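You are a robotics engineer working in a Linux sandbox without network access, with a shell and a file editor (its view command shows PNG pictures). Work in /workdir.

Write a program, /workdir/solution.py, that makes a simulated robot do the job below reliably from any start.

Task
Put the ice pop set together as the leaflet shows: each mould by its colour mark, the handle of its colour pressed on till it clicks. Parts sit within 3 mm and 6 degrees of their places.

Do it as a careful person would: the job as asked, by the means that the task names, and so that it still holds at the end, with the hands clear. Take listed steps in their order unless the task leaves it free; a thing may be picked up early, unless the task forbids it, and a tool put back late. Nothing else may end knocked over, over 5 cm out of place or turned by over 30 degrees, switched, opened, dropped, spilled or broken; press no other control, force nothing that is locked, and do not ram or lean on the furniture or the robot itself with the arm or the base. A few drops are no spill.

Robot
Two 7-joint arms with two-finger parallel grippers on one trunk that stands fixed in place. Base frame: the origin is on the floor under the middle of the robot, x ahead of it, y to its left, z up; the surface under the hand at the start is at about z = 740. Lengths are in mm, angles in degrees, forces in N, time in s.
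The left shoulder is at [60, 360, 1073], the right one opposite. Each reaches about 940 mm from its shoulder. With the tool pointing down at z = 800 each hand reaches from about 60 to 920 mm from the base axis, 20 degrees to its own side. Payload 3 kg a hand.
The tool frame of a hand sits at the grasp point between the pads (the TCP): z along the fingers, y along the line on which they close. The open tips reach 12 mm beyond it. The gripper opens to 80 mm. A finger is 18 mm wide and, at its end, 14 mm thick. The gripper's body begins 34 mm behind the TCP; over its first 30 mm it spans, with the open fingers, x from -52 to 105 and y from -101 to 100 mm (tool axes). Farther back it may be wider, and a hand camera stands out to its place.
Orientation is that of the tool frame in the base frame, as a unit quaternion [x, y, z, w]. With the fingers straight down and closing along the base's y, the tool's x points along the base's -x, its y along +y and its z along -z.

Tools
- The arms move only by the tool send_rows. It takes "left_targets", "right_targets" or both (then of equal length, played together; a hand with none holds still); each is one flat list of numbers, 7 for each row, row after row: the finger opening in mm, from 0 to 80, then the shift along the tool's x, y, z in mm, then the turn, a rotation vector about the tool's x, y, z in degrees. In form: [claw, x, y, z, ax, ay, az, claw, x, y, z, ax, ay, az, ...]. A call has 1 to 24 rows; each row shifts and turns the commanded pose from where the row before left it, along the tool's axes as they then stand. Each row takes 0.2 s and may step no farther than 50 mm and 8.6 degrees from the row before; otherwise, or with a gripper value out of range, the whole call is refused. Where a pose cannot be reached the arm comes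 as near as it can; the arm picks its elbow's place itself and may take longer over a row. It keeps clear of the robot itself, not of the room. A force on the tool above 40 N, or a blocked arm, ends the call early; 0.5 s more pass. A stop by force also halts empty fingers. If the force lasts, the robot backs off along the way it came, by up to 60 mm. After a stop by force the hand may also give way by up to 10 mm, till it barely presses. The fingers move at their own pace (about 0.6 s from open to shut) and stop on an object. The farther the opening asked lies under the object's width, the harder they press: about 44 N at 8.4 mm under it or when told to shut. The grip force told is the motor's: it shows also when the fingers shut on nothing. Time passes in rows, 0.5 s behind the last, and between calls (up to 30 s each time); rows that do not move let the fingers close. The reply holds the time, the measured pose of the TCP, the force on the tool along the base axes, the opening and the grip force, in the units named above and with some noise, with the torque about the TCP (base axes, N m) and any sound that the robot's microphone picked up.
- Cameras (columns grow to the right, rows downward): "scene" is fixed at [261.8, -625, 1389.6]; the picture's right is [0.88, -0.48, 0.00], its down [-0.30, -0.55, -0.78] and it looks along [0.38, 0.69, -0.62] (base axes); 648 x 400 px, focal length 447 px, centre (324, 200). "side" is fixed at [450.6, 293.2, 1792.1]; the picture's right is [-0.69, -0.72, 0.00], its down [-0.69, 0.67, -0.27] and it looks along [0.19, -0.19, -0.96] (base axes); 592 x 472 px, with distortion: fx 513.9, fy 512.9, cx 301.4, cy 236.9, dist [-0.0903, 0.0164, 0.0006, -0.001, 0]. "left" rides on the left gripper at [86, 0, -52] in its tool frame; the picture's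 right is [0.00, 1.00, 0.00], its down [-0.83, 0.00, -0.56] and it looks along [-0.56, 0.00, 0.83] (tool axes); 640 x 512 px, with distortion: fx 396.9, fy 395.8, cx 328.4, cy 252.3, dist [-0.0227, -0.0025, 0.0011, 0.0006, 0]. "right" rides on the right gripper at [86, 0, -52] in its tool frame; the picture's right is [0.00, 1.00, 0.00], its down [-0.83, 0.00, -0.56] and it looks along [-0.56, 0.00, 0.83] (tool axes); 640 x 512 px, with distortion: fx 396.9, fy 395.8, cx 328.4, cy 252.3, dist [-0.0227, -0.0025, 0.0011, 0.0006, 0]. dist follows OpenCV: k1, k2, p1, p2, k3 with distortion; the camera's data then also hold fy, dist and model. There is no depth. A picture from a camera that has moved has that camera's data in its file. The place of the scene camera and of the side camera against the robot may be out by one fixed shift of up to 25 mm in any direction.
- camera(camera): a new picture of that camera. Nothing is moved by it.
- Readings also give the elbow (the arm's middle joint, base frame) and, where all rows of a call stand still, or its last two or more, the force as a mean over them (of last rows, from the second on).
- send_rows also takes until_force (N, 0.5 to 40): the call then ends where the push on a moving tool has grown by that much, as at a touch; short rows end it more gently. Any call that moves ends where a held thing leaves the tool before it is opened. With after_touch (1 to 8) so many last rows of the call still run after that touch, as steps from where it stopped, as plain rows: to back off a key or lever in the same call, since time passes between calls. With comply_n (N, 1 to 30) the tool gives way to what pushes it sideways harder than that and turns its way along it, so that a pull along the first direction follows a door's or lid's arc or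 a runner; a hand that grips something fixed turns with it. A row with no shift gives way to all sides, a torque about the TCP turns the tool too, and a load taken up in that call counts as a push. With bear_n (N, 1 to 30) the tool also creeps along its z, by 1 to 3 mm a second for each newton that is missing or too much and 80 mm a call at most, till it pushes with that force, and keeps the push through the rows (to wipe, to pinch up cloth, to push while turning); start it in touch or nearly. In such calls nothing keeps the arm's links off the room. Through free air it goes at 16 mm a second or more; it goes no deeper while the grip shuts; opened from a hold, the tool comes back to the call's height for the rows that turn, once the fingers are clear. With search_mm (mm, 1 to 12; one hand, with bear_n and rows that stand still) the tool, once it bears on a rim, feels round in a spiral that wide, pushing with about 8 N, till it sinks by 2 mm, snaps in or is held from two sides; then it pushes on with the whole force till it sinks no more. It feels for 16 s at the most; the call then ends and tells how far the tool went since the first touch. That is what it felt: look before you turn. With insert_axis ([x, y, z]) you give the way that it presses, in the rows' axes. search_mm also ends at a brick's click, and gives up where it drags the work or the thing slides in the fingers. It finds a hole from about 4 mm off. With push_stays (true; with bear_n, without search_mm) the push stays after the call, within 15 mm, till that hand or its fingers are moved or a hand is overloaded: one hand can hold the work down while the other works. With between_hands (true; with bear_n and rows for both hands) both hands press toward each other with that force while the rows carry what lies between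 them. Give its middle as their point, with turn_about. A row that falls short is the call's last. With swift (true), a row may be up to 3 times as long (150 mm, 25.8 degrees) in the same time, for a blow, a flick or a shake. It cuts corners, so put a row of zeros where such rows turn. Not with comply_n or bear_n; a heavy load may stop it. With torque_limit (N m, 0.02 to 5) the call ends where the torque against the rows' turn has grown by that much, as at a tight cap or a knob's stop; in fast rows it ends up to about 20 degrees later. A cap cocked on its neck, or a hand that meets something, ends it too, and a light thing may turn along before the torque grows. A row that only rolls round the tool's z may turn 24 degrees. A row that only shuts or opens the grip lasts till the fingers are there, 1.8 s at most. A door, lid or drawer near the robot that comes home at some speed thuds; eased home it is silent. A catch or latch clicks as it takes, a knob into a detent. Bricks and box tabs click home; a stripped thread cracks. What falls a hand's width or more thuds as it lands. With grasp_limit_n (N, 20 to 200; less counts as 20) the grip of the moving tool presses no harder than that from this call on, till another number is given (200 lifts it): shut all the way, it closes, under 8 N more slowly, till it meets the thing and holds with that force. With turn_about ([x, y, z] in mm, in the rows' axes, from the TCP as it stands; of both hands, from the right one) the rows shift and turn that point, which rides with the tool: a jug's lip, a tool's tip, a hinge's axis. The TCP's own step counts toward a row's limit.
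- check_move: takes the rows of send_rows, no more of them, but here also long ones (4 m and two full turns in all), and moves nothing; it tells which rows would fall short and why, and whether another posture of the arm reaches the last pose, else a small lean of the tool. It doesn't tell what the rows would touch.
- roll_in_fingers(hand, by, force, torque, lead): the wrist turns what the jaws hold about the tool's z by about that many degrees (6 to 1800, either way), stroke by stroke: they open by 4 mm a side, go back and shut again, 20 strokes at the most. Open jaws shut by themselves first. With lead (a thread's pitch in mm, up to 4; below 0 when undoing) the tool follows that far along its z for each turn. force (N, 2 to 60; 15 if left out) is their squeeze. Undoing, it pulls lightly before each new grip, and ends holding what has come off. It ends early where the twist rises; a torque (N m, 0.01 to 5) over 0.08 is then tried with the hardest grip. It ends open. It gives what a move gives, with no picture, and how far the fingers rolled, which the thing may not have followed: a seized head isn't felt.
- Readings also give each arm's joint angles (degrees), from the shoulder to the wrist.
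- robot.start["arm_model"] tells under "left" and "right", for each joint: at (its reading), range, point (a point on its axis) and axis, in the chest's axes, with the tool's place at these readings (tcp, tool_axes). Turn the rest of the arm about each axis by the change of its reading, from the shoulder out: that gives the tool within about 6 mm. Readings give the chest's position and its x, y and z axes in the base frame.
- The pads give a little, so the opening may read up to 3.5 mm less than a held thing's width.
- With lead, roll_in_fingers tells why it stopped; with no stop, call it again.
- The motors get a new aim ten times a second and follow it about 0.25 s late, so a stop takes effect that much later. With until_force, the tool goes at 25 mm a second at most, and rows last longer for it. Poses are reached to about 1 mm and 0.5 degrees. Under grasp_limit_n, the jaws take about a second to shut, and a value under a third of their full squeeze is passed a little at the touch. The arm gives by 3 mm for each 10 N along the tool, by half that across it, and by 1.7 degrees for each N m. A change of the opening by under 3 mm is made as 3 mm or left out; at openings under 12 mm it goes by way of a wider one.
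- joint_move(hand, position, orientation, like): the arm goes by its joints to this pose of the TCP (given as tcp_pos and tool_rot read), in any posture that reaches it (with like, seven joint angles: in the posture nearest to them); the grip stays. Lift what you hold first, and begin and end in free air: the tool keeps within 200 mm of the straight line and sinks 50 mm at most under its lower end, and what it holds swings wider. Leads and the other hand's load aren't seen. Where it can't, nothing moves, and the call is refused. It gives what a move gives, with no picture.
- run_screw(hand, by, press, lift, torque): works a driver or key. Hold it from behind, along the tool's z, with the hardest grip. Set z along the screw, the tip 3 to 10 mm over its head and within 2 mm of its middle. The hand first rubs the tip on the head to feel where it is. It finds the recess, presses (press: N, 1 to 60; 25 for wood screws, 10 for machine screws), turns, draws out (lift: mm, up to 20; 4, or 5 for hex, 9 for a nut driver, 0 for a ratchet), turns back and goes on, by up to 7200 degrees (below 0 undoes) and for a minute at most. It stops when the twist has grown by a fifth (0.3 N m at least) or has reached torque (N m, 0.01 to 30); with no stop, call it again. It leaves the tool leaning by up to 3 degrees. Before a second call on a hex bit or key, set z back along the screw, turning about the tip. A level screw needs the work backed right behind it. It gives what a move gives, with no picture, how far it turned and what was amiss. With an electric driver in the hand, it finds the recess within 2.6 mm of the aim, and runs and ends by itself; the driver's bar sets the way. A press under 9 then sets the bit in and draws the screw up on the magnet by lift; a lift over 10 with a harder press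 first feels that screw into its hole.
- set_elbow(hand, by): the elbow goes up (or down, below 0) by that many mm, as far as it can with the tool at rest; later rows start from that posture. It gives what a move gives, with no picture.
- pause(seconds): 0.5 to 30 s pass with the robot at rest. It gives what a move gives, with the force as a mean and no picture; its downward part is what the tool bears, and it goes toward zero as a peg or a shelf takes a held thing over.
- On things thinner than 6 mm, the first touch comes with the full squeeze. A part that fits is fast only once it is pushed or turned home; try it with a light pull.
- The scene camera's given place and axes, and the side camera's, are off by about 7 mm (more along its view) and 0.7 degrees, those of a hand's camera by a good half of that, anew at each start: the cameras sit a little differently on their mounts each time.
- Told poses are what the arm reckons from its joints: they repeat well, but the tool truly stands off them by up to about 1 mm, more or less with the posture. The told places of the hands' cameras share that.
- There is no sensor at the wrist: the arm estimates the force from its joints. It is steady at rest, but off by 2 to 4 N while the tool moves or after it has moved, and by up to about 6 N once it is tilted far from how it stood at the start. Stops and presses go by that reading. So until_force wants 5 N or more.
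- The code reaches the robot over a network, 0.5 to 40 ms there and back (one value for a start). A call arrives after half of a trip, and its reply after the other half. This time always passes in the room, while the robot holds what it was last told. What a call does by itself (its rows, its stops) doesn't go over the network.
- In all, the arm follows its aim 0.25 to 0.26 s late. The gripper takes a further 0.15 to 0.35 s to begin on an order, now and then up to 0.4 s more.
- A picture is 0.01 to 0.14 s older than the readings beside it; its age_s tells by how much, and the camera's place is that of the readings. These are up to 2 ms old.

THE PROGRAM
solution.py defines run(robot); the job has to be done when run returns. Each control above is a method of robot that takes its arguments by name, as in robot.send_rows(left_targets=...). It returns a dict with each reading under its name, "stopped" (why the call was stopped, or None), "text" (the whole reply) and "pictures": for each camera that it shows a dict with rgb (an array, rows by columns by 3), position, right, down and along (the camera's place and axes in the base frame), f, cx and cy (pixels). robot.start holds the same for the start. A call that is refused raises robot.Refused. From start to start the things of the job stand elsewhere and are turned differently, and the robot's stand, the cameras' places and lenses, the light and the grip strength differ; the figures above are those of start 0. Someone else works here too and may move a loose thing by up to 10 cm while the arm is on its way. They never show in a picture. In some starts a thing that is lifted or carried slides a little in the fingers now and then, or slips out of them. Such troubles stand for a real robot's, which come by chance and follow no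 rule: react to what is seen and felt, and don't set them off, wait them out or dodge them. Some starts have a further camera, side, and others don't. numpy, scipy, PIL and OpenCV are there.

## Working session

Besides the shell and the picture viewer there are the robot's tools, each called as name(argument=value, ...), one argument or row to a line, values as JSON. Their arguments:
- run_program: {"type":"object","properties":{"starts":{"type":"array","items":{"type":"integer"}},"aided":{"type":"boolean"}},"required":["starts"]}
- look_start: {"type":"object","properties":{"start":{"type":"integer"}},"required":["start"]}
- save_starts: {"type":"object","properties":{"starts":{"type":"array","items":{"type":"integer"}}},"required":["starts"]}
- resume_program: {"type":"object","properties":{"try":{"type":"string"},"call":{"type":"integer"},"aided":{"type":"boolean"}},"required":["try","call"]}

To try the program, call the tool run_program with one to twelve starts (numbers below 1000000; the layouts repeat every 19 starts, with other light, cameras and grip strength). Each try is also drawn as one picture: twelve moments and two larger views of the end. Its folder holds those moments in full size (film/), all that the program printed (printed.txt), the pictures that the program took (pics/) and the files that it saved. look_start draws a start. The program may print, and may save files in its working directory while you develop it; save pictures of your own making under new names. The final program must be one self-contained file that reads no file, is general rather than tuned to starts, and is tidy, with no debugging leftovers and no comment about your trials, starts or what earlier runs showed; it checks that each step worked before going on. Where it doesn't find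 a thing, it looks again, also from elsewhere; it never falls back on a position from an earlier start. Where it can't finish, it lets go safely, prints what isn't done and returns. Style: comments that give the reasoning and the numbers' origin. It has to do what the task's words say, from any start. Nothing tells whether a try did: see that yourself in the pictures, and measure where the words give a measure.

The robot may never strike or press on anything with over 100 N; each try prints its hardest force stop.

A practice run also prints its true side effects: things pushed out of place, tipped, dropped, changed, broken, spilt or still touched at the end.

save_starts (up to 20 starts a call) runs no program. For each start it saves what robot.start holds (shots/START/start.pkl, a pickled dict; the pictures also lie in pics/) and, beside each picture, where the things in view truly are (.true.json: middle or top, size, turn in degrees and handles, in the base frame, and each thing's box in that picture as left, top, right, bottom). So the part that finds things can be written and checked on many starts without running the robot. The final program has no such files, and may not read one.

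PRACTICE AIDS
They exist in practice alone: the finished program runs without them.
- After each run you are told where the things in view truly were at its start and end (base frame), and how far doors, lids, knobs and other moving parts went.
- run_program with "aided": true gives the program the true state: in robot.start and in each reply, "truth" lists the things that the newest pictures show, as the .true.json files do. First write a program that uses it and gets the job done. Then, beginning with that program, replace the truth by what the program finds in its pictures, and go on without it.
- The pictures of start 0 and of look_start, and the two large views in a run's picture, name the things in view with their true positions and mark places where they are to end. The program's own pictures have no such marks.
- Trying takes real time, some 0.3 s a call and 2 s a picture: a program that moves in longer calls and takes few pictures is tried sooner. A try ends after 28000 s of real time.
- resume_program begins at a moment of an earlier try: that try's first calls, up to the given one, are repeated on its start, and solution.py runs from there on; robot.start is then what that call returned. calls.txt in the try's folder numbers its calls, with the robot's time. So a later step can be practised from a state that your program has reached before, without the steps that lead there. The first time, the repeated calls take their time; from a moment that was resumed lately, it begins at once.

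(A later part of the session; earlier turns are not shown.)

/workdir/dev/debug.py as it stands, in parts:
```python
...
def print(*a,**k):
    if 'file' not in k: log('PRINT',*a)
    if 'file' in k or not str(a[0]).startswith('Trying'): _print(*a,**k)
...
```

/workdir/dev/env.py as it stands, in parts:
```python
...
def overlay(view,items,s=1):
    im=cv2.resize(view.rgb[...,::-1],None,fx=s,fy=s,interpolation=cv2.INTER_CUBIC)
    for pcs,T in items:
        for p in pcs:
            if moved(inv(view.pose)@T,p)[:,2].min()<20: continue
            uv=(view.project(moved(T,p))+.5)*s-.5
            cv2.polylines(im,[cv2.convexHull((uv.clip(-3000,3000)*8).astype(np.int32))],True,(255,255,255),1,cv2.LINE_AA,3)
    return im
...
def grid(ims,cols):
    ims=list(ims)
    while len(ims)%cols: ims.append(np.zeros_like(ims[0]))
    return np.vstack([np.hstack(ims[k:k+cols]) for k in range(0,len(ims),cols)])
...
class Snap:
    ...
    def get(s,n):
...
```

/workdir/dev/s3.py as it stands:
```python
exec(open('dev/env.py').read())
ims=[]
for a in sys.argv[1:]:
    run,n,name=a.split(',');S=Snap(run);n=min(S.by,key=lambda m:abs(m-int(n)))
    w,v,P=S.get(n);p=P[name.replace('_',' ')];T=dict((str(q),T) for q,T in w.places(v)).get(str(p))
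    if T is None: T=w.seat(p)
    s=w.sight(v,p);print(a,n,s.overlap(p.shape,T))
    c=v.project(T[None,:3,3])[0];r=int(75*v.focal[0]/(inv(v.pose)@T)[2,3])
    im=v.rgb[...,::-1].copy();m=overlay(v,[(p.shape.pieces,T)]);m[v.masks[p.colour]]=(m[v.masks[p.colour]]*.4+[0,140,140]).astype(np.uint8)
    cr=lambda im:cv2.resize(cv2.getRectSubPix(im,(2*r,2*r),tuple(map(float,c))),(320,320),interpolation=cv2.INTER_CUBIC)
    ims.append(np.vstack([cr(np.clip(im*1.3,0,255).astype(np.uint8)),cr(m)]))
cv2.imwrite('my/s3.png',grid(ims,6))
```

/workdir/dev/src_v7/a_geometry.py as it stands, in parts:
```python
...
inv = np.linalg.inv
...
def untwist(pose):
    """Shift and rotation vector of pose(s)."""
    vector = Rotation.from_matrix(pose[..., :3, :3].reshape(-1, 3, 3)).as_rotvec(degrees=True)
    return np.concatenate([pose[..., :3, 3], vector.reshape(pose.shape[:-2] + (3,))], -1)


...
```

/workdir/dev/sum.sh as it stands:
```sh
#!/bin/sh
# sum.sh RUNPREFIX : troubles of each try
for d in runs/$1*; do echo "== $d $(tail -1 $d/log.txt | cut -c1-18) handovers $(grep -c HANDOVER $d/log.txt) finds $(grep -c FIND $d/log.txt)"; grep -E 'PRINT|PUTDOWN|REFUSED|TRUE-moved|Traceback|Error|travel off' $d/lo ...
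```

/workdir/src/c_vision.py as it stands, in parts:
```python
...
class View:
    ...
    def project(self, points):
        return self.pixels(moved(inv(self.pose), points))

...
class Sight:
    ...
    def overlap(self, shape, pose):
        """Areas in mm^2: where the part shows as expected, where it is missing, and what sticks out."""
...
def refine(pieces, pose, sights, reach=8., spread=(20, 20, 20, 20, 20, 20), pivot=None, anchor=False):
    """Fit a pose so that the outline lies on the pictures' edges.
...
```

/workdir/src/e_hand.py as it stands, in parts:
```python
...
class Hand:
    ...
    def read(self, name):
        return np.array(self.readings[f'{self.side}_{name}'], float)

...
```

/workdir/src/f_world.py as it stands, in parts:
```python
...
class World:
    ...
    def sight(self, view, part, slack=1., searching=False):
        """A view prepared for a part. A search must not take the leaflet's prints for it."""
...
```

run_program(
  starts=[100,101,102,103,104,105,106,107,108,109],
  aided=true,
)

```text
start 100: the program ran to its end; ended at 1011 s after 636 calls; force stops 0; side effects: none; picture: runs/008_start100/film.png
truly, at the start (base frame, mm): ice pop stand middle [709.0, 100.0, 775.0], turned -151.0 degrees; red ice pop mould middle [629.0, 369.0, 758.0], turned -93.0 degrees; orange ice pop mould middle [748.0, 442.0, 758.0], turned -93.0 degrees; yellow ice pop mould middle [625.0, 289.0, 758.0], turned -93.0 degrees; green ice pop mould middle [738.0, 283.0, 758.0], turned -93.0 degrees; blue ice pop mould middle [634.0, 449.0, 758.0], turned -93.0 degrees; purple ice pop mould middle [743.0, 362.0, 758.0], turned -93.0 degrees; red ice pop handle middle [723.0, -360.0, 762.0], turned -113.0 degrees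; orange ice pop handle middle [648.0, -269.0, 759.0], turned -125.0 degrees; yellow ice pop handle middle [787.0, -139.0, 803.0], turned -96.0 degrees; green ice pop handle middle [709.0, -211.0, 803.0], turned -96.0 degrees; blue ice pop handle middle [778.0, -219.0, 803.0], turned -96.0 degrees; purple ice pop handle middle [668.0, -135.0, 759.0], turned -112.0 degrees; handle drainer middle [744.0, -215.0, 773.0], turned -96.0 degrees; mould tray middle [686.0, 366.0, 747.0], turned -93.0 degrees
truly, at the end (base frame, mm): ice pop stand middle [710.0, 100.0, 775.0], turned -151.0 degrees; red ice pop mould middle [787.0, 110.0, 793.0], turned 29.0 degrees; orange ice pop mould middle [724.0, 76.0, 793.0], turned 29.0 degrees; yellow ice pop mould middle [661.0, 39.0, 793.0], turned 29.0 degrees; green ice pop mould middle [759.0, 159.0, 793.0], turned 30.0 degrees; blue ice pop mould middle [696.0, 125.0, 793.0], turned 29.0 degrees; purple ice pop mould middle [633.0, 91.0, 793.0], turned 29.0 degrees; red ice pop handle middle [787.0, 110.0, 829.0], turned -151.0 degrees; orange ice pop handle middle [724.0, 76.0, 829.0], turned 29.0 degrees; yellow ice pop handle middle [661.0, 39.0, 829.0], turned -151.0 degrees; green ice pop handle middle [759.0, 159.0, 829.0], turned 30.0 degrees; blue ice pop handle middle [696.0, 125.0, 829.0], turned -150.0 degrees; purple ice pop handle middle [633.0, 91.0, 829.0], turned -151.0 degrees; mould tray middle [686.0, 366.0, 747.0], turned -93.0 degrees
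All moulds are in and all handles clicked on.

start 101: the program ran to its end; ended at 827 s after 504 calls; force stops 0; side effects: none; picture: runs/008_start101/film.png
truly, at the start (base frame, mm): ice pop stand middle [691.0, 131.0, 775.0], turned 24.0 degrees; red ice pop mould middle [637.0, 406.0, 758.0], turned -96.0 degrees; orange ice pop mould middle [759.0, 473.0, 758.0], turned -96.0 degrees; yellow ice pop mould middle [629.0, 326.0, 758.0], turned -96.0 degrees; green ice pop mould middle [742.0, 314.0, 758.0], turned -96.0 degrees; blue ice pop mould middle [646.0, 486.0, 758.0], turned -96.0 degrees; purple ice pop mould middle [751.0, 394.0, 758.0], turned -96.0 degrees; red ice pop handle middle [811.0, -385.0, 769.0], turned -74.0 degrees; orange ice pop handle middle [633.0, -259.0, 761.0], turned 45.0 degrees; yellow ice pop handle middle [768.0, -138.0, 803.0], turned -91.0 degrees; green ice pop handle middle [696.0, -216.0, 803.0], turned -91.0 degrees; blue ice pop handle middle [766.0, -218.0, 803.0], turned -91.0 degrees; purple ice pop handle middle [651.0, -85.0, 759.0], turned -81.0 degrees; mould tray middle [694.0, 400.0, 747.0], turned -96.0 degrees; handle drainer middle [731.0, -217.0, 773.0], turned -91.0 degrees
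truly, at the end (base frame, mm): ice pop stand middle [692.0, 131.0, 775.0], turned 24.0 degrees; red ice pop mould middle [614.0, 127.0, 793.0], turned 24.0 degrees; orange ice pop mould middle [681.0, 157.0, 793.0], turned 24.0 degrees; yellow ice pop mould middle [746.0, 187.0, 793.0], turned 24.0 degrees; green ice pop mould middle [638.0, 75.0, 793.0], turned 24.0 degrees; blue ice pop mould middle [704.0, 105.0, 793.0], turned 24.0 degrees; purple ice pop mould middle [768.0, 134.0, 793.0], turned 24.0 degrees; red ice pop handle middle [614.0, 127.0, 829.0], turned 24.0 degrees; orange ice pop handle middle [681.0, 157.0, 829.0], turned 24.0 degrees; yellow ice pop handle middle [746.0, 187.0, 829.0], turned -157.0 degrees; green ice pop handle middle [638.0, 75.0, 829.0], turned -156.0 degrees; blue ice pop handle middle [704.0, 105.0, 829.0], turned -157.0 degrees; purple ice pop handle middle [768.0, 134.0, 829.0], turned -156.0 degrees; mould tray middle [694.0, 400.0, 747.0], turned -96.0 degrees; handle drainer middle [731.0, -217.0, 773.0], turned -91.0 degrees
All moulds are in and all handles clicked on.

start 102: the program ran to its end; ended at 922 s after 576 calls; force stops 0; side effects: none; picture: runs/008_start102/film.png
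truly, at the start (base frame, mm): ice pop stand middle [636.0, 66.0, 775.0], turned 141.0 degrees; red ice pop mould middle [580.0, 354.0, 758.0], turned -82.0 degrees; orange ice pop mould middle [681.0, 449.0, 758.0], turned -82.0 degrees; yellow ice pop mould middle [591.0, 274.0, 758.0], turned -82.0 degrees; green ice pop mould middle [704.0, 290.0, 758.0], turned -82.0 degrees; blue ice pop mould middle [568.0, 433.0, 758.0], turned -82.0 degrees; purple ice pop mould middle [692.0, 370.0, 758.0], turned -82.0 degrees; red ice pop handle middle [732.0, -403.0, 762.0], turned -64.0 degrees; orange ice pop handle middle [615.0, -403.0, 762.0], turned -85.0 degrees; yellow ice pop handle middle [698.0, -136.0, 802.0], turned 67.0 degrees; green ice pop handle middle [581.0, -264.0, 762.0], turned -172.0 degrees; blue ice pop handle middle [713.0, -262.0, 803.0], turned -90.0 degrees; purple ice pop handle middle [643.0, -182.0, 803.0], turned -90.0 degrees; handle drainer middle [678.0, -262.0, 773.0], turned -90.0 degrees; mould tray middle [636.0, 361.0, 747.0], turned -82.0 degrees; pop leaflet middle [905.0, 91.0, 873.0], turned -86.0 degrees
truly, at the end (base frame, mm): ice pop stand middle [637.0, 66.0, 775.0], turned 141.0 degrees; red ice pop mould middle [675.0, -1.0, 793.0], turned -39.0 degrees; orange ice pop mould middle [620.0, 44.0, 793.0], turned 141.0 degrees; yellow ice pop mould middle [564.0, 89.0, 793.0], turned 141.0 degrees; green ice pop mould middle [712.0, 42.0, 793.0], turned 141.0 degrees; blue ice pop mould middle [657.0, 88.0, 793.0], turned -39.0 degrees; purple ice pop mould middle [601.0, 134.0, 793.0], turned -39.0 degrees; red ice pop handle middle [675.0, -1.0, 829.0], turned 141.0 degrees; orange ice pop handle middle [620.0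, 44.0, 829.0], turned -39.0 degrees; yellow ice pop handle middle [564.0, 89.0, 829.0], turned 141.0 degrees; green ice pop handle middle [712.0, 42.0, 829.0], turned 140.0 degrees; blue ice pop handle middle [657.0, 88.0, 829.0], turned -39.0 degrees; purple ice pop handle middle [601.0, 134.0, 829.0], turned -39.0 degrees; mould tray middle [636.0, 361.0, 747.0], turned -82.0 degrees; handle drainer middle [678.0, -262.0, 773.0], turned -90.0 degrees
All moulds are in and all handles clicked on.

start 103: the program ran to its end; ended at 835 s after 508 calls; force stops 0; side effects: none; picture: runs/008_start103/film.png
truly, at the start (base frame, mm): ice pop stand middle [678.0, 137.0, 775.0], turned -137.0 degrees; red ice pop mould middle [599.0, 454.0, 758.0], turned -74.0 degrees; orange ice pop mould middle [686.0, 563.0, 758.0], turned -74.0 degrees; yellow ice pop mould middle [621.0, 377.0, 758.0], turned -74.0 degrees; green ice pop mould middle [730.0, 409.0, 758.0], turned -74.0 degrees; blue ice pop mould middle [576.0, 531.0, 758.0], turned -74.0 degrees; purple ice pop mould middle [708.0, 486.0, 758.0], turned -74.0 degrees; red ice pop handle middle [731.0, -331.0, 759.0], turned 91.0 degrees; orange ice pop handle middle [601.0, -313.0, 759.0], turned -123.0 degrees; yellow ice pop handle middle [740.0, -104.0, 803.0], turned -92.0 degrees; green ice pop handle middle [668.0, -182.0, 803.0], turned -92.0 degrees; blue ice pop handle middle [738.0, -184.0, 803.0], turned -92.0 degrees; purple ice pop handle middle [625.0, -103.0, 764.0], turned 98.0 degrees; handle drainer middle [703.0, -183.0, 773.0], turned -92.0 degrees; mould tray middle [653.0, 470.0, 747.0], turned -74.0 degrees
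truly, at the end (base frame, mm): ice pop stand middle [679.0, 137.0, 775.0], turned -137.0 degrees; red ice pop mould middle [752.0, 165.0, 793.0], turned 43.0 degrees; orange ice pop mould middle [699.0, 116.0, 793.0], turned 43.0 degrees; yellow ice pop mould middle [646.0, 67.0, 793.0], turned 43.0 degrees; green ice pop mould middle [712.0, 208.0, 793.0], turned 43.0 degrees; blue ice pop mould middle [660.0, 159.0, 793.0], turned 43.0 degrees; purple ice pop mould middle [606.0, 109.0, 793.0], turned 42.0 degrees; red ice pop handle middle [752.0, 165.0, 829.0], turned 43.0 degrees; orange ice pop handle middle [699.0, 116.0, 829.0], turned -137.0 degrees; yellow ice pop handle middle [646.0, 67.0, 829.0], turned -138.0 degrees; green ice pop handle middle [712.0, 208.0, 829.0], turned -137.0 degrees; blue ice pop handle middle [660.0, 159.0, 829.0], turned -138.0 degrees; purple ice pop handle middle [606.0, 109.0, 829.0], turned 42.0 degrees; mould tray middle [653.0, 470.0, 747.0], turned -74.0 degrees; handle drainer middle [700.0, -175.0, 773.0], turned -92.0 degrees
All moulds are in and all handles clicked on.

start 104: the program ran to its end; ended at 782 s after 473 calls; force stops 0; side effects: none; picture: runs/008_start104/film.png
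truly, at the start (base frame, mm): ice pop stand middle [631.0, 106.0, 775.0], turned -155.0 degrees; red ice pop mould middle [658.0, 415.0, 758.0], turned -95.0 degrees; orange ice pop mould middle [778.0, 484.0, 758.0], turned -95.0 degrees; yellow ice pop mould middle [650.0, 335.0, 758.0], turned -95.0 degrees; green ice pop mould middle [764.0, 325.0, 758.0], turned -95.0 degrees; blue ice pop mould middle [665.0, 495.0, 758.0], turned -95.0 degrees; purple ice pop mould middle [771.0, 405.0, 758.0], turned -95.0 degrees; red ice pop handle middle [725.0, -312.0, 803.0], turned -93.0 degrees; orange ice pop handle middle [667.0, -352.0, 803.0], turned -112.0 degrees; yellow ice pop handle middle [732.0, -152.0, 803.0], turned -93.0 degrees; green ice pop handle middle [598.0, -286.0, 758.0], turned 100.0 degrees; blue ice pop handle middle [729.0, -232.0, 803.0], turned -93.0 degrees; purple ice pop handle middle [603.0, -110.0, 762.0], turned 175.0 degrees; handle drainer middle [694.0, -230.0, 773.0], turned -93.0 degrees; mould tray middle [714.0, 410.0, 747.0], turned -95.0 degrees; pop leaflet middle [908.0, 21.0, 873.0], turned -86.0 degrees
truly, at the end (base frame, mm): ice pop stand middle [631.0, 107.0, 775.0], turned -155.0 degrees; red ice pop mould middle [708.0, 111.0, 793.0], turned 25.0 degrees; orange ice pop mould middle [643.0, 82.0, 793.0], turned 25.0 degrees; yellow ice pop mould middle [578.0, 52.0, 793.0], turned 24.0 degrees; green ice pop mould middle [685.0, 164.0, 793.0], turned 25.0 degrees; blue ice pop mould middle [619.0, 134.0, 793.0], turned 25.0 degrees; purple ice pop mould middle [555.0, 103.0, 793.0], turned 24.0 degrees; red ice pop handle middle [708.0, 111.0, 829.0], turned -155.0 degrees; orange ice pop handle middle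 [643.0, 82.0, 829.0], turned -155.0 degrees; yellow ice pop handle middle [578.0, 52.0, 829.0], turned -155.0 degrees; green ice pop handle middle [685.0, 164.0, 829.0], turned -154.0 degrees; blue ice pop handle middle [619.0, 134.0, 829.0], turned -155.0 degrees; purple ice pop handle middle [555.0, 103.0, 829.0], turned 25.0 degrees; mould tray middle [714.0, 410.0, 747.0], turned -95.0 degrees; handle drainer middle [693.0, -232.0, 773.0], turned -92.0 degrees
All moulds are in and all handles clicked on.

start 105: the program ran to its end; ended at 874 s after 540 calls; force stops 0; side effects: none; picture: runs/008_start105/film.png
truly, at the start (base frame, mm): ice pop stand middle [662.0, 85.0, 775.0], turned -166.0 degrees; red ice pop mould middle [599.0, 397.0, 758.0], turned -90.0 degrees; orange ice pop mould middle [713.0, 478.0, 758.0], turned -90.0 degrees; yellow ice pop mould middle [600.0, 317.0, 758.0], turned -90.0 degrees; green ice pop mould middle [714.0, 318.0, 758.0], turned -90.0 degrees; blue ice pop mould middle [599.0, 477.0, 758.0], turned -90.0 degrees; purple ice pop mould middle [713.0, 398.0, 758.0], turned -90.0 degrees; red ice pop handle middle [745.0, -308.0, 803.0], turned -79.0 degrees; orange ice pop handle middle [717.0, -387.0, 759.0], turned -88.0 degrees; yellow ice pop handle middle [713.0, -151.0, 803.0], turned -79.0 degrees; green ice pop handle middle [621.0, -252.0, 759.0], turned -81.0 degrees; blue ice pop handle middle [729.0, -230.0, 803.0], turned -79.0 degrees; purple ice pop handle middle [598.0, -162.0, 759.0], turned -76.0 degrees; handle drainer middle [694.0, -237.0, 773.0], turned -79.0 degrees; mould tray middle [656.0, 398.0, 747.0], turned -90.0 degrees
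truly, at the end (base frame, mm): ice pop stand middle [662.0, 86.0, 775.0], turned -166.0 degrees; red ice pop mould middle [740.0, 76.0, 793.0], turned 13.0 degrees; orange ice pop mould middle [670.0, 58.0, 793.0], turned 14.0 degrees; yellow ice pop mould middle [599.0, 40.0, 793.0], turned 14.0 degrees; green ice pop mould middle [725.0, 131.0, 793.0], turned 16.0 degrees; blue ice pop mould middle [655.0, 114.0, 793.0], turned 14.0 degrees; purple ice pop mould middle [586.0, 97.0, 793.0], turned 14.0 degrees; red ice pop handle middle [740.0, 76.0, 829.0], turned -166.0 degrees; orange ice pop handle middle [670.0, 58.0, 829.0], turned 14.0 degrees; yellow ice pop handle middle [599.0, 40.0, 829.0], turned -166.0 degrees; green ice pop handle middle [725.0, 131.0, 829.0], turned 15.0 degrees; blue ice pop handle middle [655.0, 114.0, 829.0], turned 14.0 degrees; purple ice pop handle middle [586.0, 97.0, 829.0], turned -166.0 degrees; mould tray middle [656.0, 398.0, 747.0], turned -90.0 degrees; handle drainer middle [694.0, -236.0, 773.0], turned -79.0 degrees
All moulds are in and all handles clicked on.

start 106: the program ran to its end; ended at 879 s after 547 calls; force stops 0; side effects: none; picture: runs/008_start106/film.png
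truly, at the start (base frame, mm): ice pop stand middle [695.0, 101.0, 775.0], turned 168.0 degrees; red ice pop mould middle [592.0, 397.0, 758.0], turned -99.0 degrees; orange ice pop mould middle [717.0, 458.0, 758.0], turned -99.0 degrees; yellow ice pop mould middle [579.0, 318.0, 758.0], turned -99.0 degrees; green ice pop mould middle [692.0, 300.0, 758.0], turned -99.0 degrees; blue ice pop mould middle [605.0, 476.0, 758.0], turned -99.0 degrees; purple ice pop mould middle [704.0, 379.0, 758.0], turned -99.0 degrees; red ice pop handle middle [721.0, -277.0, 803.0], turned -99.0 degrees; orange ice pop handle middle [633.0, -331.0, 759.0], turned 50.0 degrees; yellow ice pop handle middle [747.0, -120.0, 803.0], turned -99.0 degrees; green ice pop handle middle [607.0, -179.0, 762.0], turned -38.0 degrees; blue ice pop handle middle [734.0, -198.0, 803.0], turned -99.0 degrees; purple ice pop handle middle [678.0, -108.0, 803.0], turned -99.0 degrees; mould tray middle [648.0, 388.0, 747.0], turned -99.0 degrees
truly, at the end (base frame, mm): ice pop stand middle [695.0, 102.0, 775.0], turned 168.0 degrees; red ice pop mould middle [759.0, 58.0, 793.0], turned -12.0 degrees; orange ice pop mould middle [690.0, 73.0, 793.0], turned -12.0 degrees; yellow ice pop mould middle [618.0, 89.0, 793.0], turned -12.0 degrees; green ice pop mould middle [773.0, 116.0, 793.0], turned -12.0 degrees; blue ice pop mould middle [702.0, 129.0, 793.0], turned -12.0 degrees; purple ice pop mould middle [631.0, 144.0, 793.0], turned -12.0 degrees; red ice pop handle middle [759.0, 58.0, 829.0], turned -13.0 degrees; orange ice pop handle middle [690.0, 73.0, 829.0], turned 168.0 degrees; yellow ice pop handle middle [618.0, 89.0, 829.0], turned 168.0 degrees; green ice pop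 handle middle [773.0, 116.0, 829.0], turned -12.0 degrees; blue ice pop handle middle [702.0, 129.0, 829.0], turned -12.0 degrees; purple ice pop handle middle [631.0, 144.0, 829.0], turned -12.0 degrees; mould tray middle [648.0, 388.0, 747.0], turned -99.0 degrees; handle drainer middle [700.0, -193.0, 773.0], turned -99.0 degrees
All moulds are in and all handles clicked on.

start 107: the program ran to its end; ended at 920 s after 568 calls; force stops 0; side effects: none; picture: runs/008_start107/film.png
truly, at the start (base frame, mm): ice pop stand middle [600.0, 102.0, 775.0], turned 152.0 degrees; red ice pop mould middle [623.0, 406.0, 758.0], turned -102.0 degrees; orange ice pop mould middle [751.0, 461.0, 758.0], turned -102.0 degrees; yellow ice pop mould middle [607.0, 328.0, 758.0], turned -102.0 degrees; green ice pop mould middle [718.0, 304.0, 758.0], turned -102.0 degrees; blue ice pop mould middle [639.0, 484.0, 758.0], turned -102.0 degrees; purple ice pop mould middle [735.0, 383.0, 758.0], turned -102.0 degrees; red ice pop handle middle [696.0, -297.0, 803.0], turned -92.0 degrees; orange ice pop handle middle [632.0, -335.0, 803.0], turned -40.0 degrees; yellow ice pop handle middle [702.0, -137.0, 803.0], turned -92.0 degrees; green ice pop handle middle [581.0, -222.0, 763.0], turned -157.0 degrees; blue ice pop handle middle [699.0, -217.0, 803.0], turned -92.0 degrees; purple ice pop handle middle [586.0, -88.0, 759.0], turned 177.0 degrees; mould tray middle [679.0, 394.0, 747.0], turned -102.0 degrees; handle drainer middle [664.0, -216.0, 773.0], turned -92.0 degrees
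truly, at the end (base frame, mm): ice pop stand middle [601.0, 102.0, 775.0], turned 152.0 degrees; red ice pop mould middle [651.0, 41.0, 793.0], turned 152.0 degrees; orange ice pop mould middle [587.0, 75.0, 793.0], turned 152.0 degrees; yellow ice pop mould middle [524.0, 109.0, 793.0], turned 152.0 degrees; green ice pop mould middle [678.0, 92.0, 793.0], turned -29.0 degrees; blue ice pop mould middle [615.0, 126.0, 793.0], turned -28.0 degrees; purple ice pop mould middle [552.0, 161.0, 793.0], turned -29.0 degrees; red ice pop handle middle [651.0, 41.0, 829.0], turned -28.0 degrees; orange ice pop handle middle [587.0, 75.0, 829.0], turned -28.0 degrees; yellow ice pop handle middle [524.0, 109.0, 829.0], turned -28.0 degrees; green ice pop handle middle [678.0, 92.0, 829.0], turned -28.0 degrees; blue ice pop handle middle [615.0, 126.0, 829.0], turned -28.0 degrees; purple ice pop handle middle [552.0, 161.0, 829.0], turned -28.0 degrees; mould tray middle [679.0, 394.0, 747.0], turned -102.0 degrees; handle drainer middle [664.0, -216.0, 773.0], turned -92.0 degrees
All moulds are in and all handles clicked on.

start 108: the program ran to its end; ended at 45 s after 31 calls; force stops 0; side effects: none; picture: runs/008_start108/film.png
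truly, at the start (base frame, mm): ice pop stand middle [696.0, 120.0, 775.0], turned -22.0 degrees; red ice pop mould middle [606.0, 427.0, 758.0], turned -108.0 degrees; orange ice pop mould middle [739.0, 468.0, 758.0], turned -108.0 degrees; yellow ice pop mould middle [581.0, 351.0, 758.0], turned -108.0 degrees; green ice pop mould middle [689.0, 316.0, 758.0], turned -108.0 degrees; blue ice pop mould middle [631.0, 503.0, 758.0], turned -108.0 degrees; purple ice pop mould middle [714.0, 392.0, 758.0], turned -108.0 degrees; red ice pop handle middle [713.0, -292.0, 803.0], turned -90.0 degrees; orange ice pop handle middle [655.0, -359.0, 762.0], turned 95.0 degrees; yellow ice pop handle middle [713.0, -132.0, 803.0], turned -90.0 degrees; green ice pop handle middle [643.0, -212.0, 803.0], turned -90.0 degrees; blue ice pop handle middle [713.0, -212.0, 803.0], turned -90.0 degrees; purple ice pop handle middle [591.0, -81.0, 759.0], turned -163.0 degrees; handle drainer middle [678.0, -212.0, 773.0], turned -90.0 degrees; mould tray middle [660.0, 410.0, 747.0], turned -108.0 degrees; pop leaflet middle [944.0, 36.0, 873.0], turned -91.0 degrees
truly, at the end (base frame, mm): ice pop stand middle [696.0, 120.0, 775.0], turned -22.0 degrees; red ice pop mould middle [606.0, 427.0, 758.0], turned -108.0 degrees; orange ice pop mould middle [739.0, 468.0, 758.0], turned -108.0 degrees; yellow ice pop mould middle [581.0, 351.0, 758.0], turned -108.0 degrees; green ice pop mould middle [689.0, 316.0, 758.0], turned -108.0 degrees; blue ice pop mould middle [631.0, 503.0, 758.0], turned -108.0 degrees; purple ice pop mould middle [714.0, 392.0, 758.0], turned -108.0 degrees; red ice pop handle middle [713.0, -292.0, 803.0], turned -90.0 degrees; orange ice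 pop handle middle [655.0, -359.0, 762.0], turned 95.0 degrees; yellow ice pop handle middle [713.0, -132.0, 803.0], turned -90.0 degrees; green ice pop handle middle [643.0, -212.0, 803.0], turned -90.0 degrees; blue ice pop handle middle [713.0, -212.0, 803.0], turned -90.0 degrees; purple ice pop handle middle [591.0, -81.0, 759.0], turned -163.0 degrees; mould tray middle [660.0, 410.0, 747.0], turned -108.0 degrees; handle drainer middle [678.0, -212.0, 773.0], turned -90.0 degrees
Stopped: the right arm has no free way.
Not in place: yellow mould, orange mould, red mould, purple mould, blue mould, green mould, yellow handle, orange handle, red handle, purple handle, blue handle, green handle.

start 109: the program ran to its end; ended at 808 s after 502 calls; force stops 0; side effects: none; picture: runs/008_start109/film.png
truly, at the start (base frame, mm): ice pop stand middle [648.0, 13.0, 775.0], turned -17.0 degrees; red ice pop mould middle [608.0, 304.0, 758.0], turned -97.0 degrees; orange ice pop mould middle [730.0, 370.0, 758.0], turned -97.0 degrees; yellow ice pop mould middle [598.0, 224.0, 758.0], turned -97.0 degrees; green ice pop mould middle [711.0, 211.0, 758.0], turned -97.0 degrees; blue ice pop mould middle [617.0, 383.0, 758.0], turned -97.0 degrees; purple ice pop mould middle [721.0, 291.0, 758.0], turned -97.0 degrees; red ice pop handle middle [714.0, -394.0, 803.0], turned 99.0 degrees; orange ice pop handle middle [575.0, -313.0, 759.0], turned -123.0 degrees; yellow ice pop handle middle [711.0, -191.0, 803.0], turned -91.0 degrees; green ice pop handle middle [640.0, -270.0, 803.0], turned -91.0 degrees; blue ice pop handle middle [710.0, -271.0, 803.0], turned -91.0 degrees; purple ice pop handle middle [641.0, -190.0, 803.0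], turned -91.0 degrees; mould tray middle [664.0, 297.0, 747.0], turned -97.0 degrees; handle drainer middle [675.0, -271.0, 773.0], turned -91.0 degrees
truly, at the end (base frame, mm): ice pop stand middle [649.0, 13.0, 775.0], turned -17.0 degrees; red ice pop mould middle [588.0, 62.0, 793.0], turned -16.0 degrees; orange ice pop mould middle [657.0, 41.0, 793.0], turned -16.0 degrees; yellow ice pop mould middle [726.0, 20.0, 793.0], turned -17.0 degrees; green ice pop mould middle [571.0, 7.0, 793.0], turned 164.0 degrees; blue ice pop mould middle [641.0, -14.0, 793.0], turned 164.0 degrees; purple ice pop mould middle [709.0, -35.0, 793.0], turned -16.0 degrees; red ice pop handle middle [588.0, 62.0, 829.0], turned 163.0 degrees; orange ice pop handle middle [657.0, 41.0, 829.0], turned 163.0 degrees; yellow ice pop handle middle [726.0, 20.0, 829.0], turned -17.0 degrees; green ice pop handle middle [571.0, 7.0, 829.0], turned -17.0 degrees; blue ice pop handle middle [641.0, -14.0, 829.0], turned -17.0 degrees; purple ice pop handle middle [709.0, -35.0, 829.0], turned 164.0 degrees; handle drainer middle [675.0, -271.0, 773.0], turned -91.0 degrees; mould tray middle [664.0, 297.0, 747.0], turned -97.0 degrees
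All moulds are in and all handles clicked on.
```

```bash
cd /workdir; dev/sum.sh 008; tail -22 runs/008_start108/log.txt | cut -c1-150
```

```text
== runs/008_start100 [ 636 1011.3 1397] handovers 17 finds 0
[ 279] the orange handle is not seen clearly in the right hand.
[ 289] the orange handle is not seen clearly in the right hand.
[ 300] the orange handle is not seen clearly in the right hand.
[ 312] the orange handle is not seen clearly in the right hand.
[ 325] the orange handle is not seen clearly in the right hand.
[ 336] the orange handle is not seen clearly in the right hand.
[ 348] the orange handle is not seen clearly in the right hand.
[ 408] the red handle is not seen clearly in the right hand.
[ 471] the purple handle is not seen clearly in the left hand.
[ 498] the purple handle is not seen clearly in the right hand.
[ 509] the purple handle is not seen clearly in the right hand.
[ 520] the purple handle is not seen clearly in the right hand.
[ 636] PRINT All moulds are in and all handles clicked on.
== runs/008_start101 [ 504  826.7 1106] handovers 6 finds 0
[ 381] the purple handle is not seen clearly in the right hand.
[ 391] the purple handle is not seen clearly in the right hand.
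[ 504] PRINT All moulds are in and all handles clicked on.
== runs/008_start102 [ 576  922.0 1209] handovers 6 finds 2
[ 156] the purple mould slipped out of the left hand.
[ 297] the orange handle slipped out of the right hand.
[ 325] the orange handle has slid in the right hand.
[ 339] the orange handle is not seen clearly in the right hand.
[ 576] PRINT All moulds are in and all handles clicked on.
== runs/008_start103 [ 508  834.7 1089] handovers 4 finds 2
[ 268] the orange handle is not seen clearly in the right hand.
[ 317] TRUE-moved handle drainer [703.0, -183.0, 773.0] [700.0, -175.0, 773.0] -92.0 -92.0
[ 319] the right hand missed the red handle.
[ 508] PRINT All moulds are in and all handles clicked on.
== runs/008_start104 [ 473  782.4 1016] handovers 3 finds 0
[ 325] TRUE-moved handle drainer [694.0, -230.0, 773.0] [693.0, -232.0, 773.0] -92.0 -92.0
[ 336] the purple handle is not seen clearly in the left hand.
[ 473] PRINT All moulds are in and all handles clicked on.
== runs/008_start105 [ 540  873.6 1155] handovers 5 finds 1
[ 265] the right hand missed the orange handle.
[ 540] PRINT All moulds are in and all handles clicked on.
== runs/008_start106 [ 547  878.8 1163] handovers 8 finds 0
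[ 443] the green handle is not seen clearly in the left hand.
[ 455] the green handle is not seen clearly in the left hand.
[ 466] the green handle is not seen clearly in the left hand.
[ 496] the green handle is not seen clearly in the right hand.
[ 547] PRINT All moulds are in and all handles clicked on.
== runs/008_start107 [ 568  920.2 1176] handovers 6 finds 3
[ 340] the purple handle is not seen clearly in the right hand.
[ 363] the purple handle slipped out of the left hand.
[ 399]       travel off left [ 0.2  0.4 -1.6 -1.1 -9.   0.   7.8] [-0.3  0.2 -0.3 -0.2 -0.   0. ]
[ 522] things are not where they were at the stand.
[ 568] PRINT All moulds are in and all handles clicked on.
== runs/008_start108 [  31   44.6   54] handovers 0 finds 0
[  28] PRINT Stopped: the right arm has no free way.
[  31] PRINT Not in place: yellow mould, orange mould, red mould, purple mould, blue mould, green mould, yellow handle, orange han
== runs/008_start109 [ 502  808.5 1049] handovers 3 finds 1
[ 233] the left arm has no free way.
[ 233] the left arm has no free way.
[ 293] the left hand missed the orange handle.
[ 375] the purple handle slipped out of the right hand.
[ 502] PRINT All moulds are in and all handles clicked on.
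[   6    7.0    6]       photo left
[   6    7.0   12]       stand share 0.61 [-0.6 -0.3 -0.2  0.   0.  -0.5] TRUE-err [2.2 2.5]
[  10   13.5   18]       photo left
[  15   20.3   25]       photo left
[  15   20.3   25]       stand share 0.36 [-2.   3.3 -0.2 -0.  -0.  -0.2] TRUE-err [ 2.8 -1.3]
[  15   20.3   25]    camera error [-0.04, -2.35, -7.8, -0.03, 0.38, -0.05]
[  15   20.3   26]       stand share 0.95 [-0.1  0.1 -0.  -0.  -0.  -0. ] TRUE-err [-0.9  0.6]
[  18   23.7   29]       photo left
[  22   27.8   34]       photo left
[  28   36.6   43]       photo right
[  28   36.6   48]       stand share 0.85 [ 0.4  0.2  0.2 -0.   0.  -0.3] TRUE-err [-1.5  7.5]
[  28   36.6   49] PRINT Stopped: the right arm has no free way.
[  31   44.6   54] PRINT Not in place: yellow mould, orange mould, red mould, purple mould, blue mould, green mould, yellow handle, orange handle, red
[  31   44.6   54] END
```

```bash
cd /workdir
cp -r src dev/src_v8; awk '{n=substr($0,2,4)+0} (n>=255&&n<=300)' runs/008_start100/log.txt | grep -v photo | cut -c1-150 | awk '{ $3=""; print }'; python dev/s3.py 008_start100,278,orange_handle 008_start100,279,orange_handle 008_start100,407,red_handle 008_start100,408,red_handle 008_start100,497,purple_handle 008_start100,498,purple_handle 008_start101,380,purple_handle 008_start101,381,purple_handle 008_start106,442,green_handle 008_start106,443,green_handle 008_start104,335,purple_handle 008_start104,336,purple_handle
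```

```text
[ 255  584] held left TRUE-err [0.8 1. 0.6] tilt 106/106
[ 255  590] HANDOVER orange handle to right w3 p[ 0. 0. -27.] lean120 at [ 530. -130. 860.]
[ 263  604] fit handle views 2 score 0.83 moved 8.1
[ 263  604] grasp True left change [ 0.7 0.3 0.8 -2.9 3.1 -3. ] TRUE-err [ 1.5 0.3 -0.7] tilt 69/70
[ 266  609] grip True opening 2.9 of 3 force 34.9 at [ 0. -0.1 0.4 0.3 0.3 0.1] F [-0.4 1.4 -0.2]
[ 269  614] held right TRUE-err [ 1.4 0.5 -0.9] tilt 69/70
[ 269  618] HANDOVER orange handle to left w8 p[ 0. 0. 37.] lean0 at [ 460. -130. 860.]
[ 279  637] fit handle views 2 score 0.59 moved 4.3
[ 279  638] fit handle views 2 score 0.57 moved 6.0
[ 279  638] grasp False right change [ 0. 0. 0. 0. -0. 0.] TRUE-err [ 0. -0. -1.5] tilt 33/34
[ 279  638] PRINT Trying anew: the orange handle is not seen clearly in the right hand.
[ 279  641] HANDOVER orange handle to left w8 p[ 0. 0. 37.] lean0 at [ 460. -130. 860.]
[ 289  663] fit handle views 2 score 0.51 moved 4.5
[ 289  664] fit handle views 2 score 0.50 moved 8.4
[ 289  664] grasp False right change [ 0. 0. 0. 0. -0. 0.] TRUE-err [-1.1 -0.2 -1.6] tilt 55/55
[ 289  664] PRINT Trying anew: the orange handle is not seen clearly in the right hand.
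[ 289  667] HANDOVER orange handle to left w23 p[ 0. 0. 35.] lean0 at [ 530. -130. 860.]
[ 300  686] fit handle views 2 score 0.52 moved 5.2
[ 300  686] fit handle views 2 score 0.52 moved 8.7
[ 300  686] grasp False right change [ 0. 0. 0. 0. -0. 0.] TRUE-err [-0.3 -1.1 -1.9] tilt 55/56
[ 300  686] PRINT Trying anew: the orange handle is not seen clearly in the right hand.
[ 300  690] HANDOVER orange handle to left w23 p[ 0. 0. 35.] lean0 at [ 530. -130. 860.]
008_start100,278,orange_handle 278 [1037.6   32.6   59.6]
008_start100,279,orange_handle 279 [1859.4   58.8   92.1]
008_start100,407,red_handle 407 [1937.1  226.6   93.7]
008_start100,408,red_handle 408 [1743.3  201.8  298.8]
008_start100,497,purple_handle 497 [865.3  98.4  61. ]
008_start100,498,purple_handle 498 [1590.6  363.9  348.7]
008_start101,380,purple_handle 380 [1043.6   76.9   73.2]
008_start101,381,purple_handle 381 [1928.1   22.     3.5]
008_start106,442,green_handle 442 [1828.4  149.2  160.3]
008_start106,443,green_handle 443 [1395.   107.1   15.1]
008_start104,335,purple_handle 335 [2006.1  121.2  151.2]
008_start104,336,purple_handle 336 [1755.4  199.5  225.5]
```

View /workdir/my/s3.png

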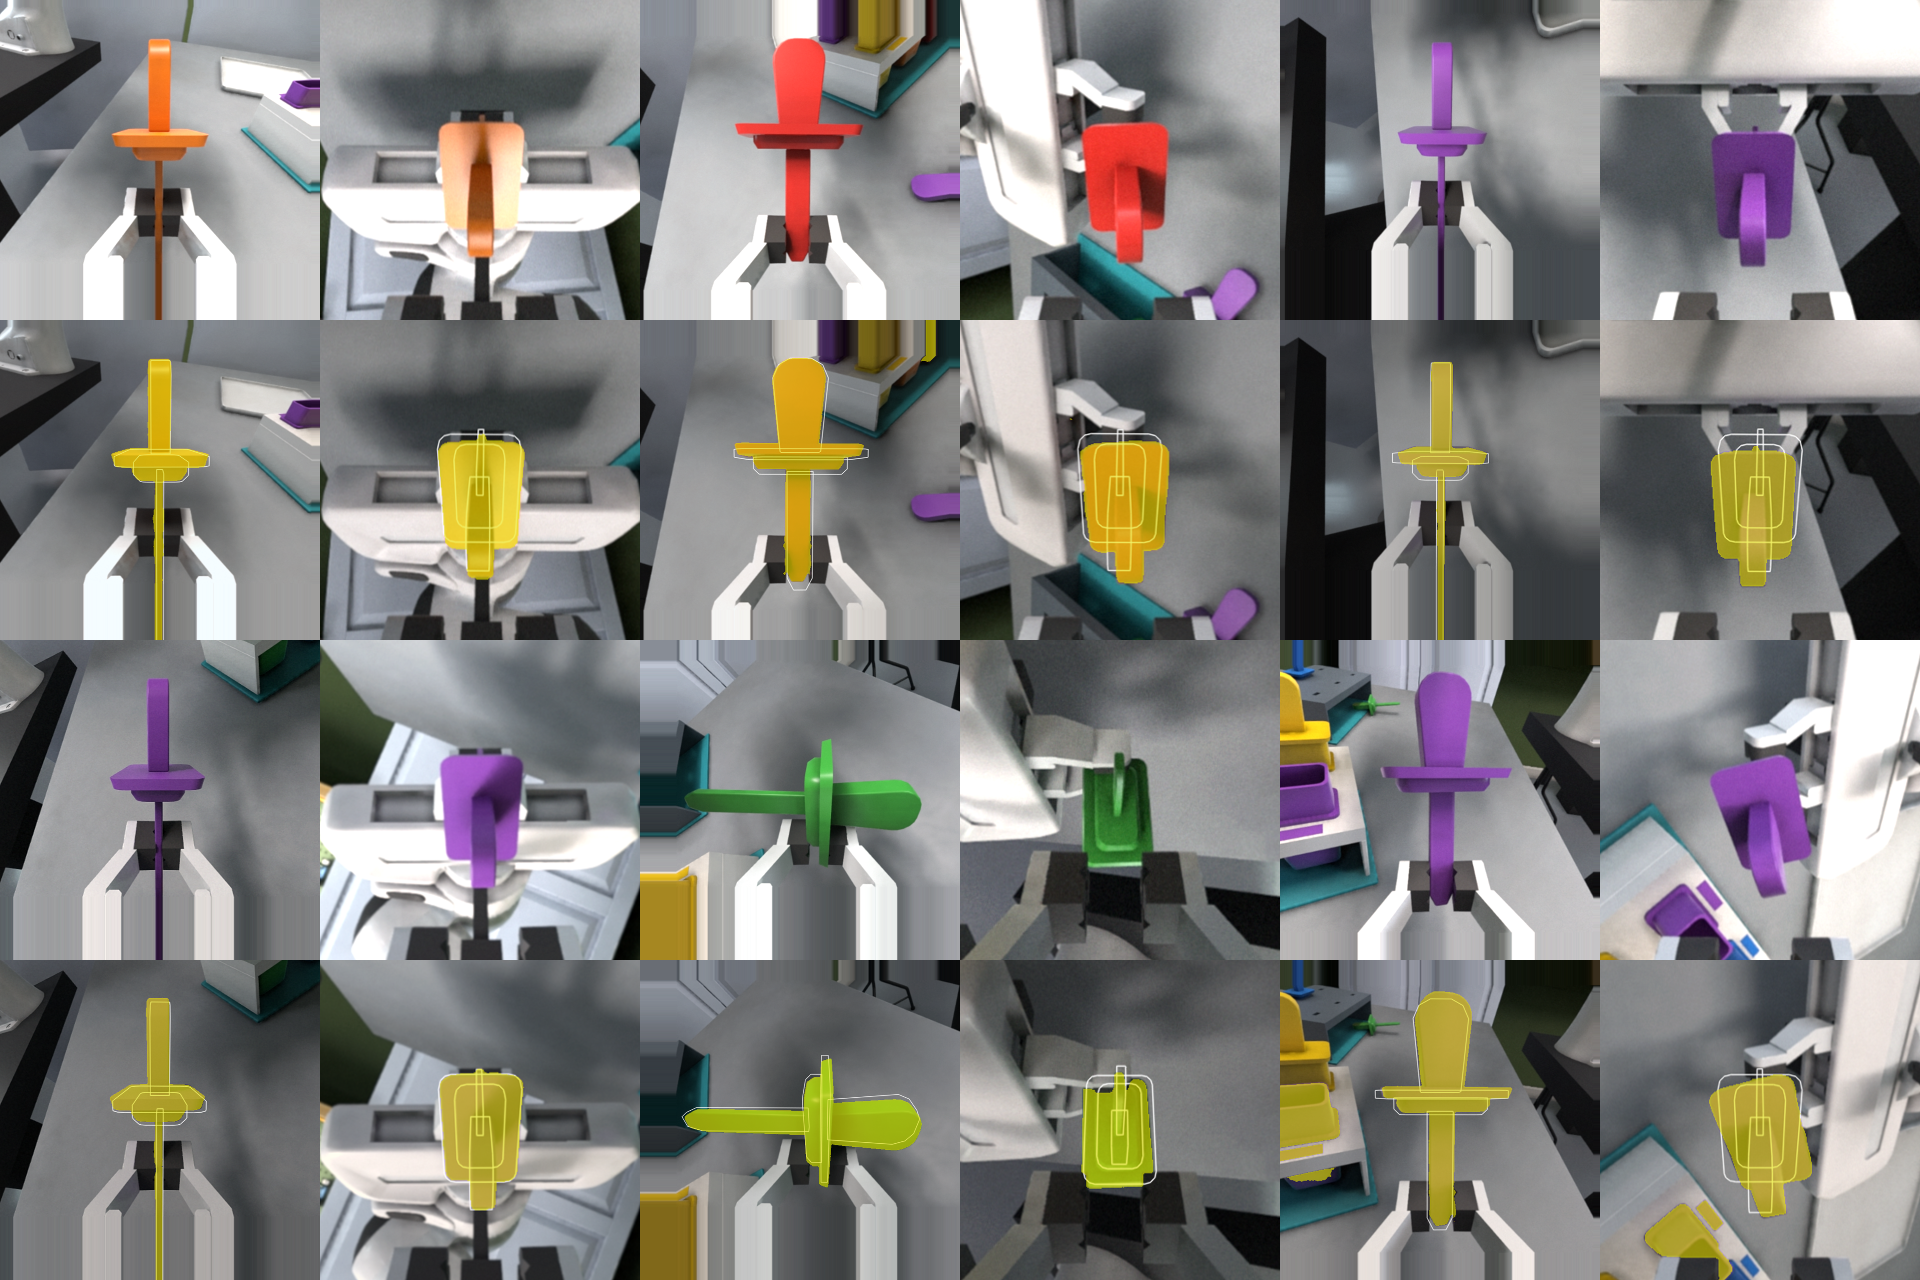

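```bash
cd /workdir && cat > dev/s6.py <<'EOF'
exec(open('dev/env.py').read())
ims=[]
for a in sys.argv[1:]:
    run,n=a.split(',');n=int(n);S=Snap(run)
    w,v0,P=S.get(n-1);w1,v1,P1=S.get(n);p=P[v0.e['held']];v1.loads=v0.loads;T=v0.loads[0][1]
    v1.firmness=np.eye(3)*10
    sg=[w.sight(v,p,1.5) for v in(v0,v1)]
    F,on=refine(p.shape.pieces,T,sg,reach=18,spread=(6,1.5,6,2,12,2),pivot=v0.tool)
    print(a,'on %.2f'%on,[s.overlap(p.shape,F).round() for s in sg],untwist(inv(v0.tool)@F@inv(T)@v0.tool),'err',F[:3,3]-v0.truth[str(p)]['centre'])
    for s in sg:
        F1,on1=refine(p.shape.pieces,F,[s],reach=10,spread=(9,9,9,.1,.1,.1));print('    alone on %.2f'%on1,inv(s.view.pose)[:3,:3]@(F1-F)[:3,3],s.overlap(p.shape,F1).round())
    for v in(v0,v1):
        c=v.project(F[None,:3,3])[0];r=int(60*v.focal[0]/(inv(v.pose)@F)[2,3])
        ims.append(cv2.resize(cv2.getRectSubPix(overlay(v,[(p.shape.pieces,F)],2),(4*r,4*r),tuple(map(float,c*2))),(480,480),interpolation=cv2.INTER_AREA))
cv2.imwrite('my/s6.png',grid(ims,4))
EOF
python dev/s6.py 008_start100,279 008_start100,408 008_start100,498 008_start101,381 008_start106,443 008_start106,496; grep -h "camera error" runs/008_start10[016]/log.txt
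```

```text
008_start100,279 on 0.31 [array([847., 143., 196.]), array([1989.,    0.,    0.])] [ 3.4  0.7 -1.3  0.  -1.2  0.1] err [ 0.5 -0.6  1.7]
    alone on 0.71 [-1.1  1.5  1. ] [1024.   10.   42.]
    alone on 0.87 [ 0.1  0.1 -0. ] [1981.    1.    0.]
008_start100,408 on 0.27 [array([1860.,  308.,  238.]), array([1969.,    3.,    3.])] [ 4.   0.   3.8  0.8 -1.6  2. ] err [1.4 1.  1.2]
    alone on 0.88 [-1.8  3.   1. ] [2182.   14.    5.]
    alone on 0.83 [-0.   0.  -0.1] [1967.    5.    3.]
008_start100,498 on 0.24 [array([773., 204., 296.]), array([1986.,   10.,    0.])] [-0.5  2.5  9.   0.7  2.9  0.1] err [ 0.7  0.5 -0.8]
    alone on 0.68 [-1.6  2.4 -1.4] [1019.   23.   36.]
    alone on 0.84 [-0.2  0.1 -0.2] [1986.   11.    0.]
008_start101,381 on 0.44 [array([954., 192., 155.]), array([1965.,    1.,    0.])] [-1.1  0.5 -0.7  0.   0.6 -0.1] err [0.1 0.4 0.1]
    alone on 0.76 [-0.8 -2.5 -0.2] [1115.   24.   22.]
    alone on 0.89 [0.1 0.1 0.2] [1970.    0.    0.]
008_start106,443 on 0.20 [array([1770.,  215.,  146.]), array([1497.,   12.,    0.])] [ 0.9  2.5 -2.4 -0.8 -2.3  0.7] err [-1.1  3.1 -0.9]
    alone on 0.91 [-2.1  1.3  1.2] [1994.    9.   16.]
    alone on 0.95 [0.1 0.8 2.7] [1530.    4.    0.]
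008_start106,496 on 0.22 [array([1723.,  424.,  363.]), array([1939.,   21.,    0.])] [ 4.2  0.8  1.  -2.9  0.4  0.4] err [1.1 2.7 0.9]
    alone on 0.74 [-2.8  2.3  0.8] [2125.   32.   28.]
    alone on 0.84 [-0.   0.1 -0. ] [1939.   24.    0.]
[  15   19.5   23]    camera error [1.01, 2.32, 1.16, 0.49, 0.2, -0.23]
[  39   50.2   61]    camera error [-3.12, 3.73, -3.21, 0.02, 0.17, 0.09]
[  14   20.0   21]    camera error [-1.22, 3.34, -2.87, -0.29, -0.05, 0.26]
[  36   49.1   53]    camera error [0.98, -4.11, -7.58, -0.53, 0.45, -0.15]
[  14   19.3   21]    camera error [2.92, 6.25, 1.23, 0.31, -0.21, -0.27]
[  36   47.9   60]    camera error [-0.76, 1.04, -5.14, 0.08, 0.46, 0.08]
```

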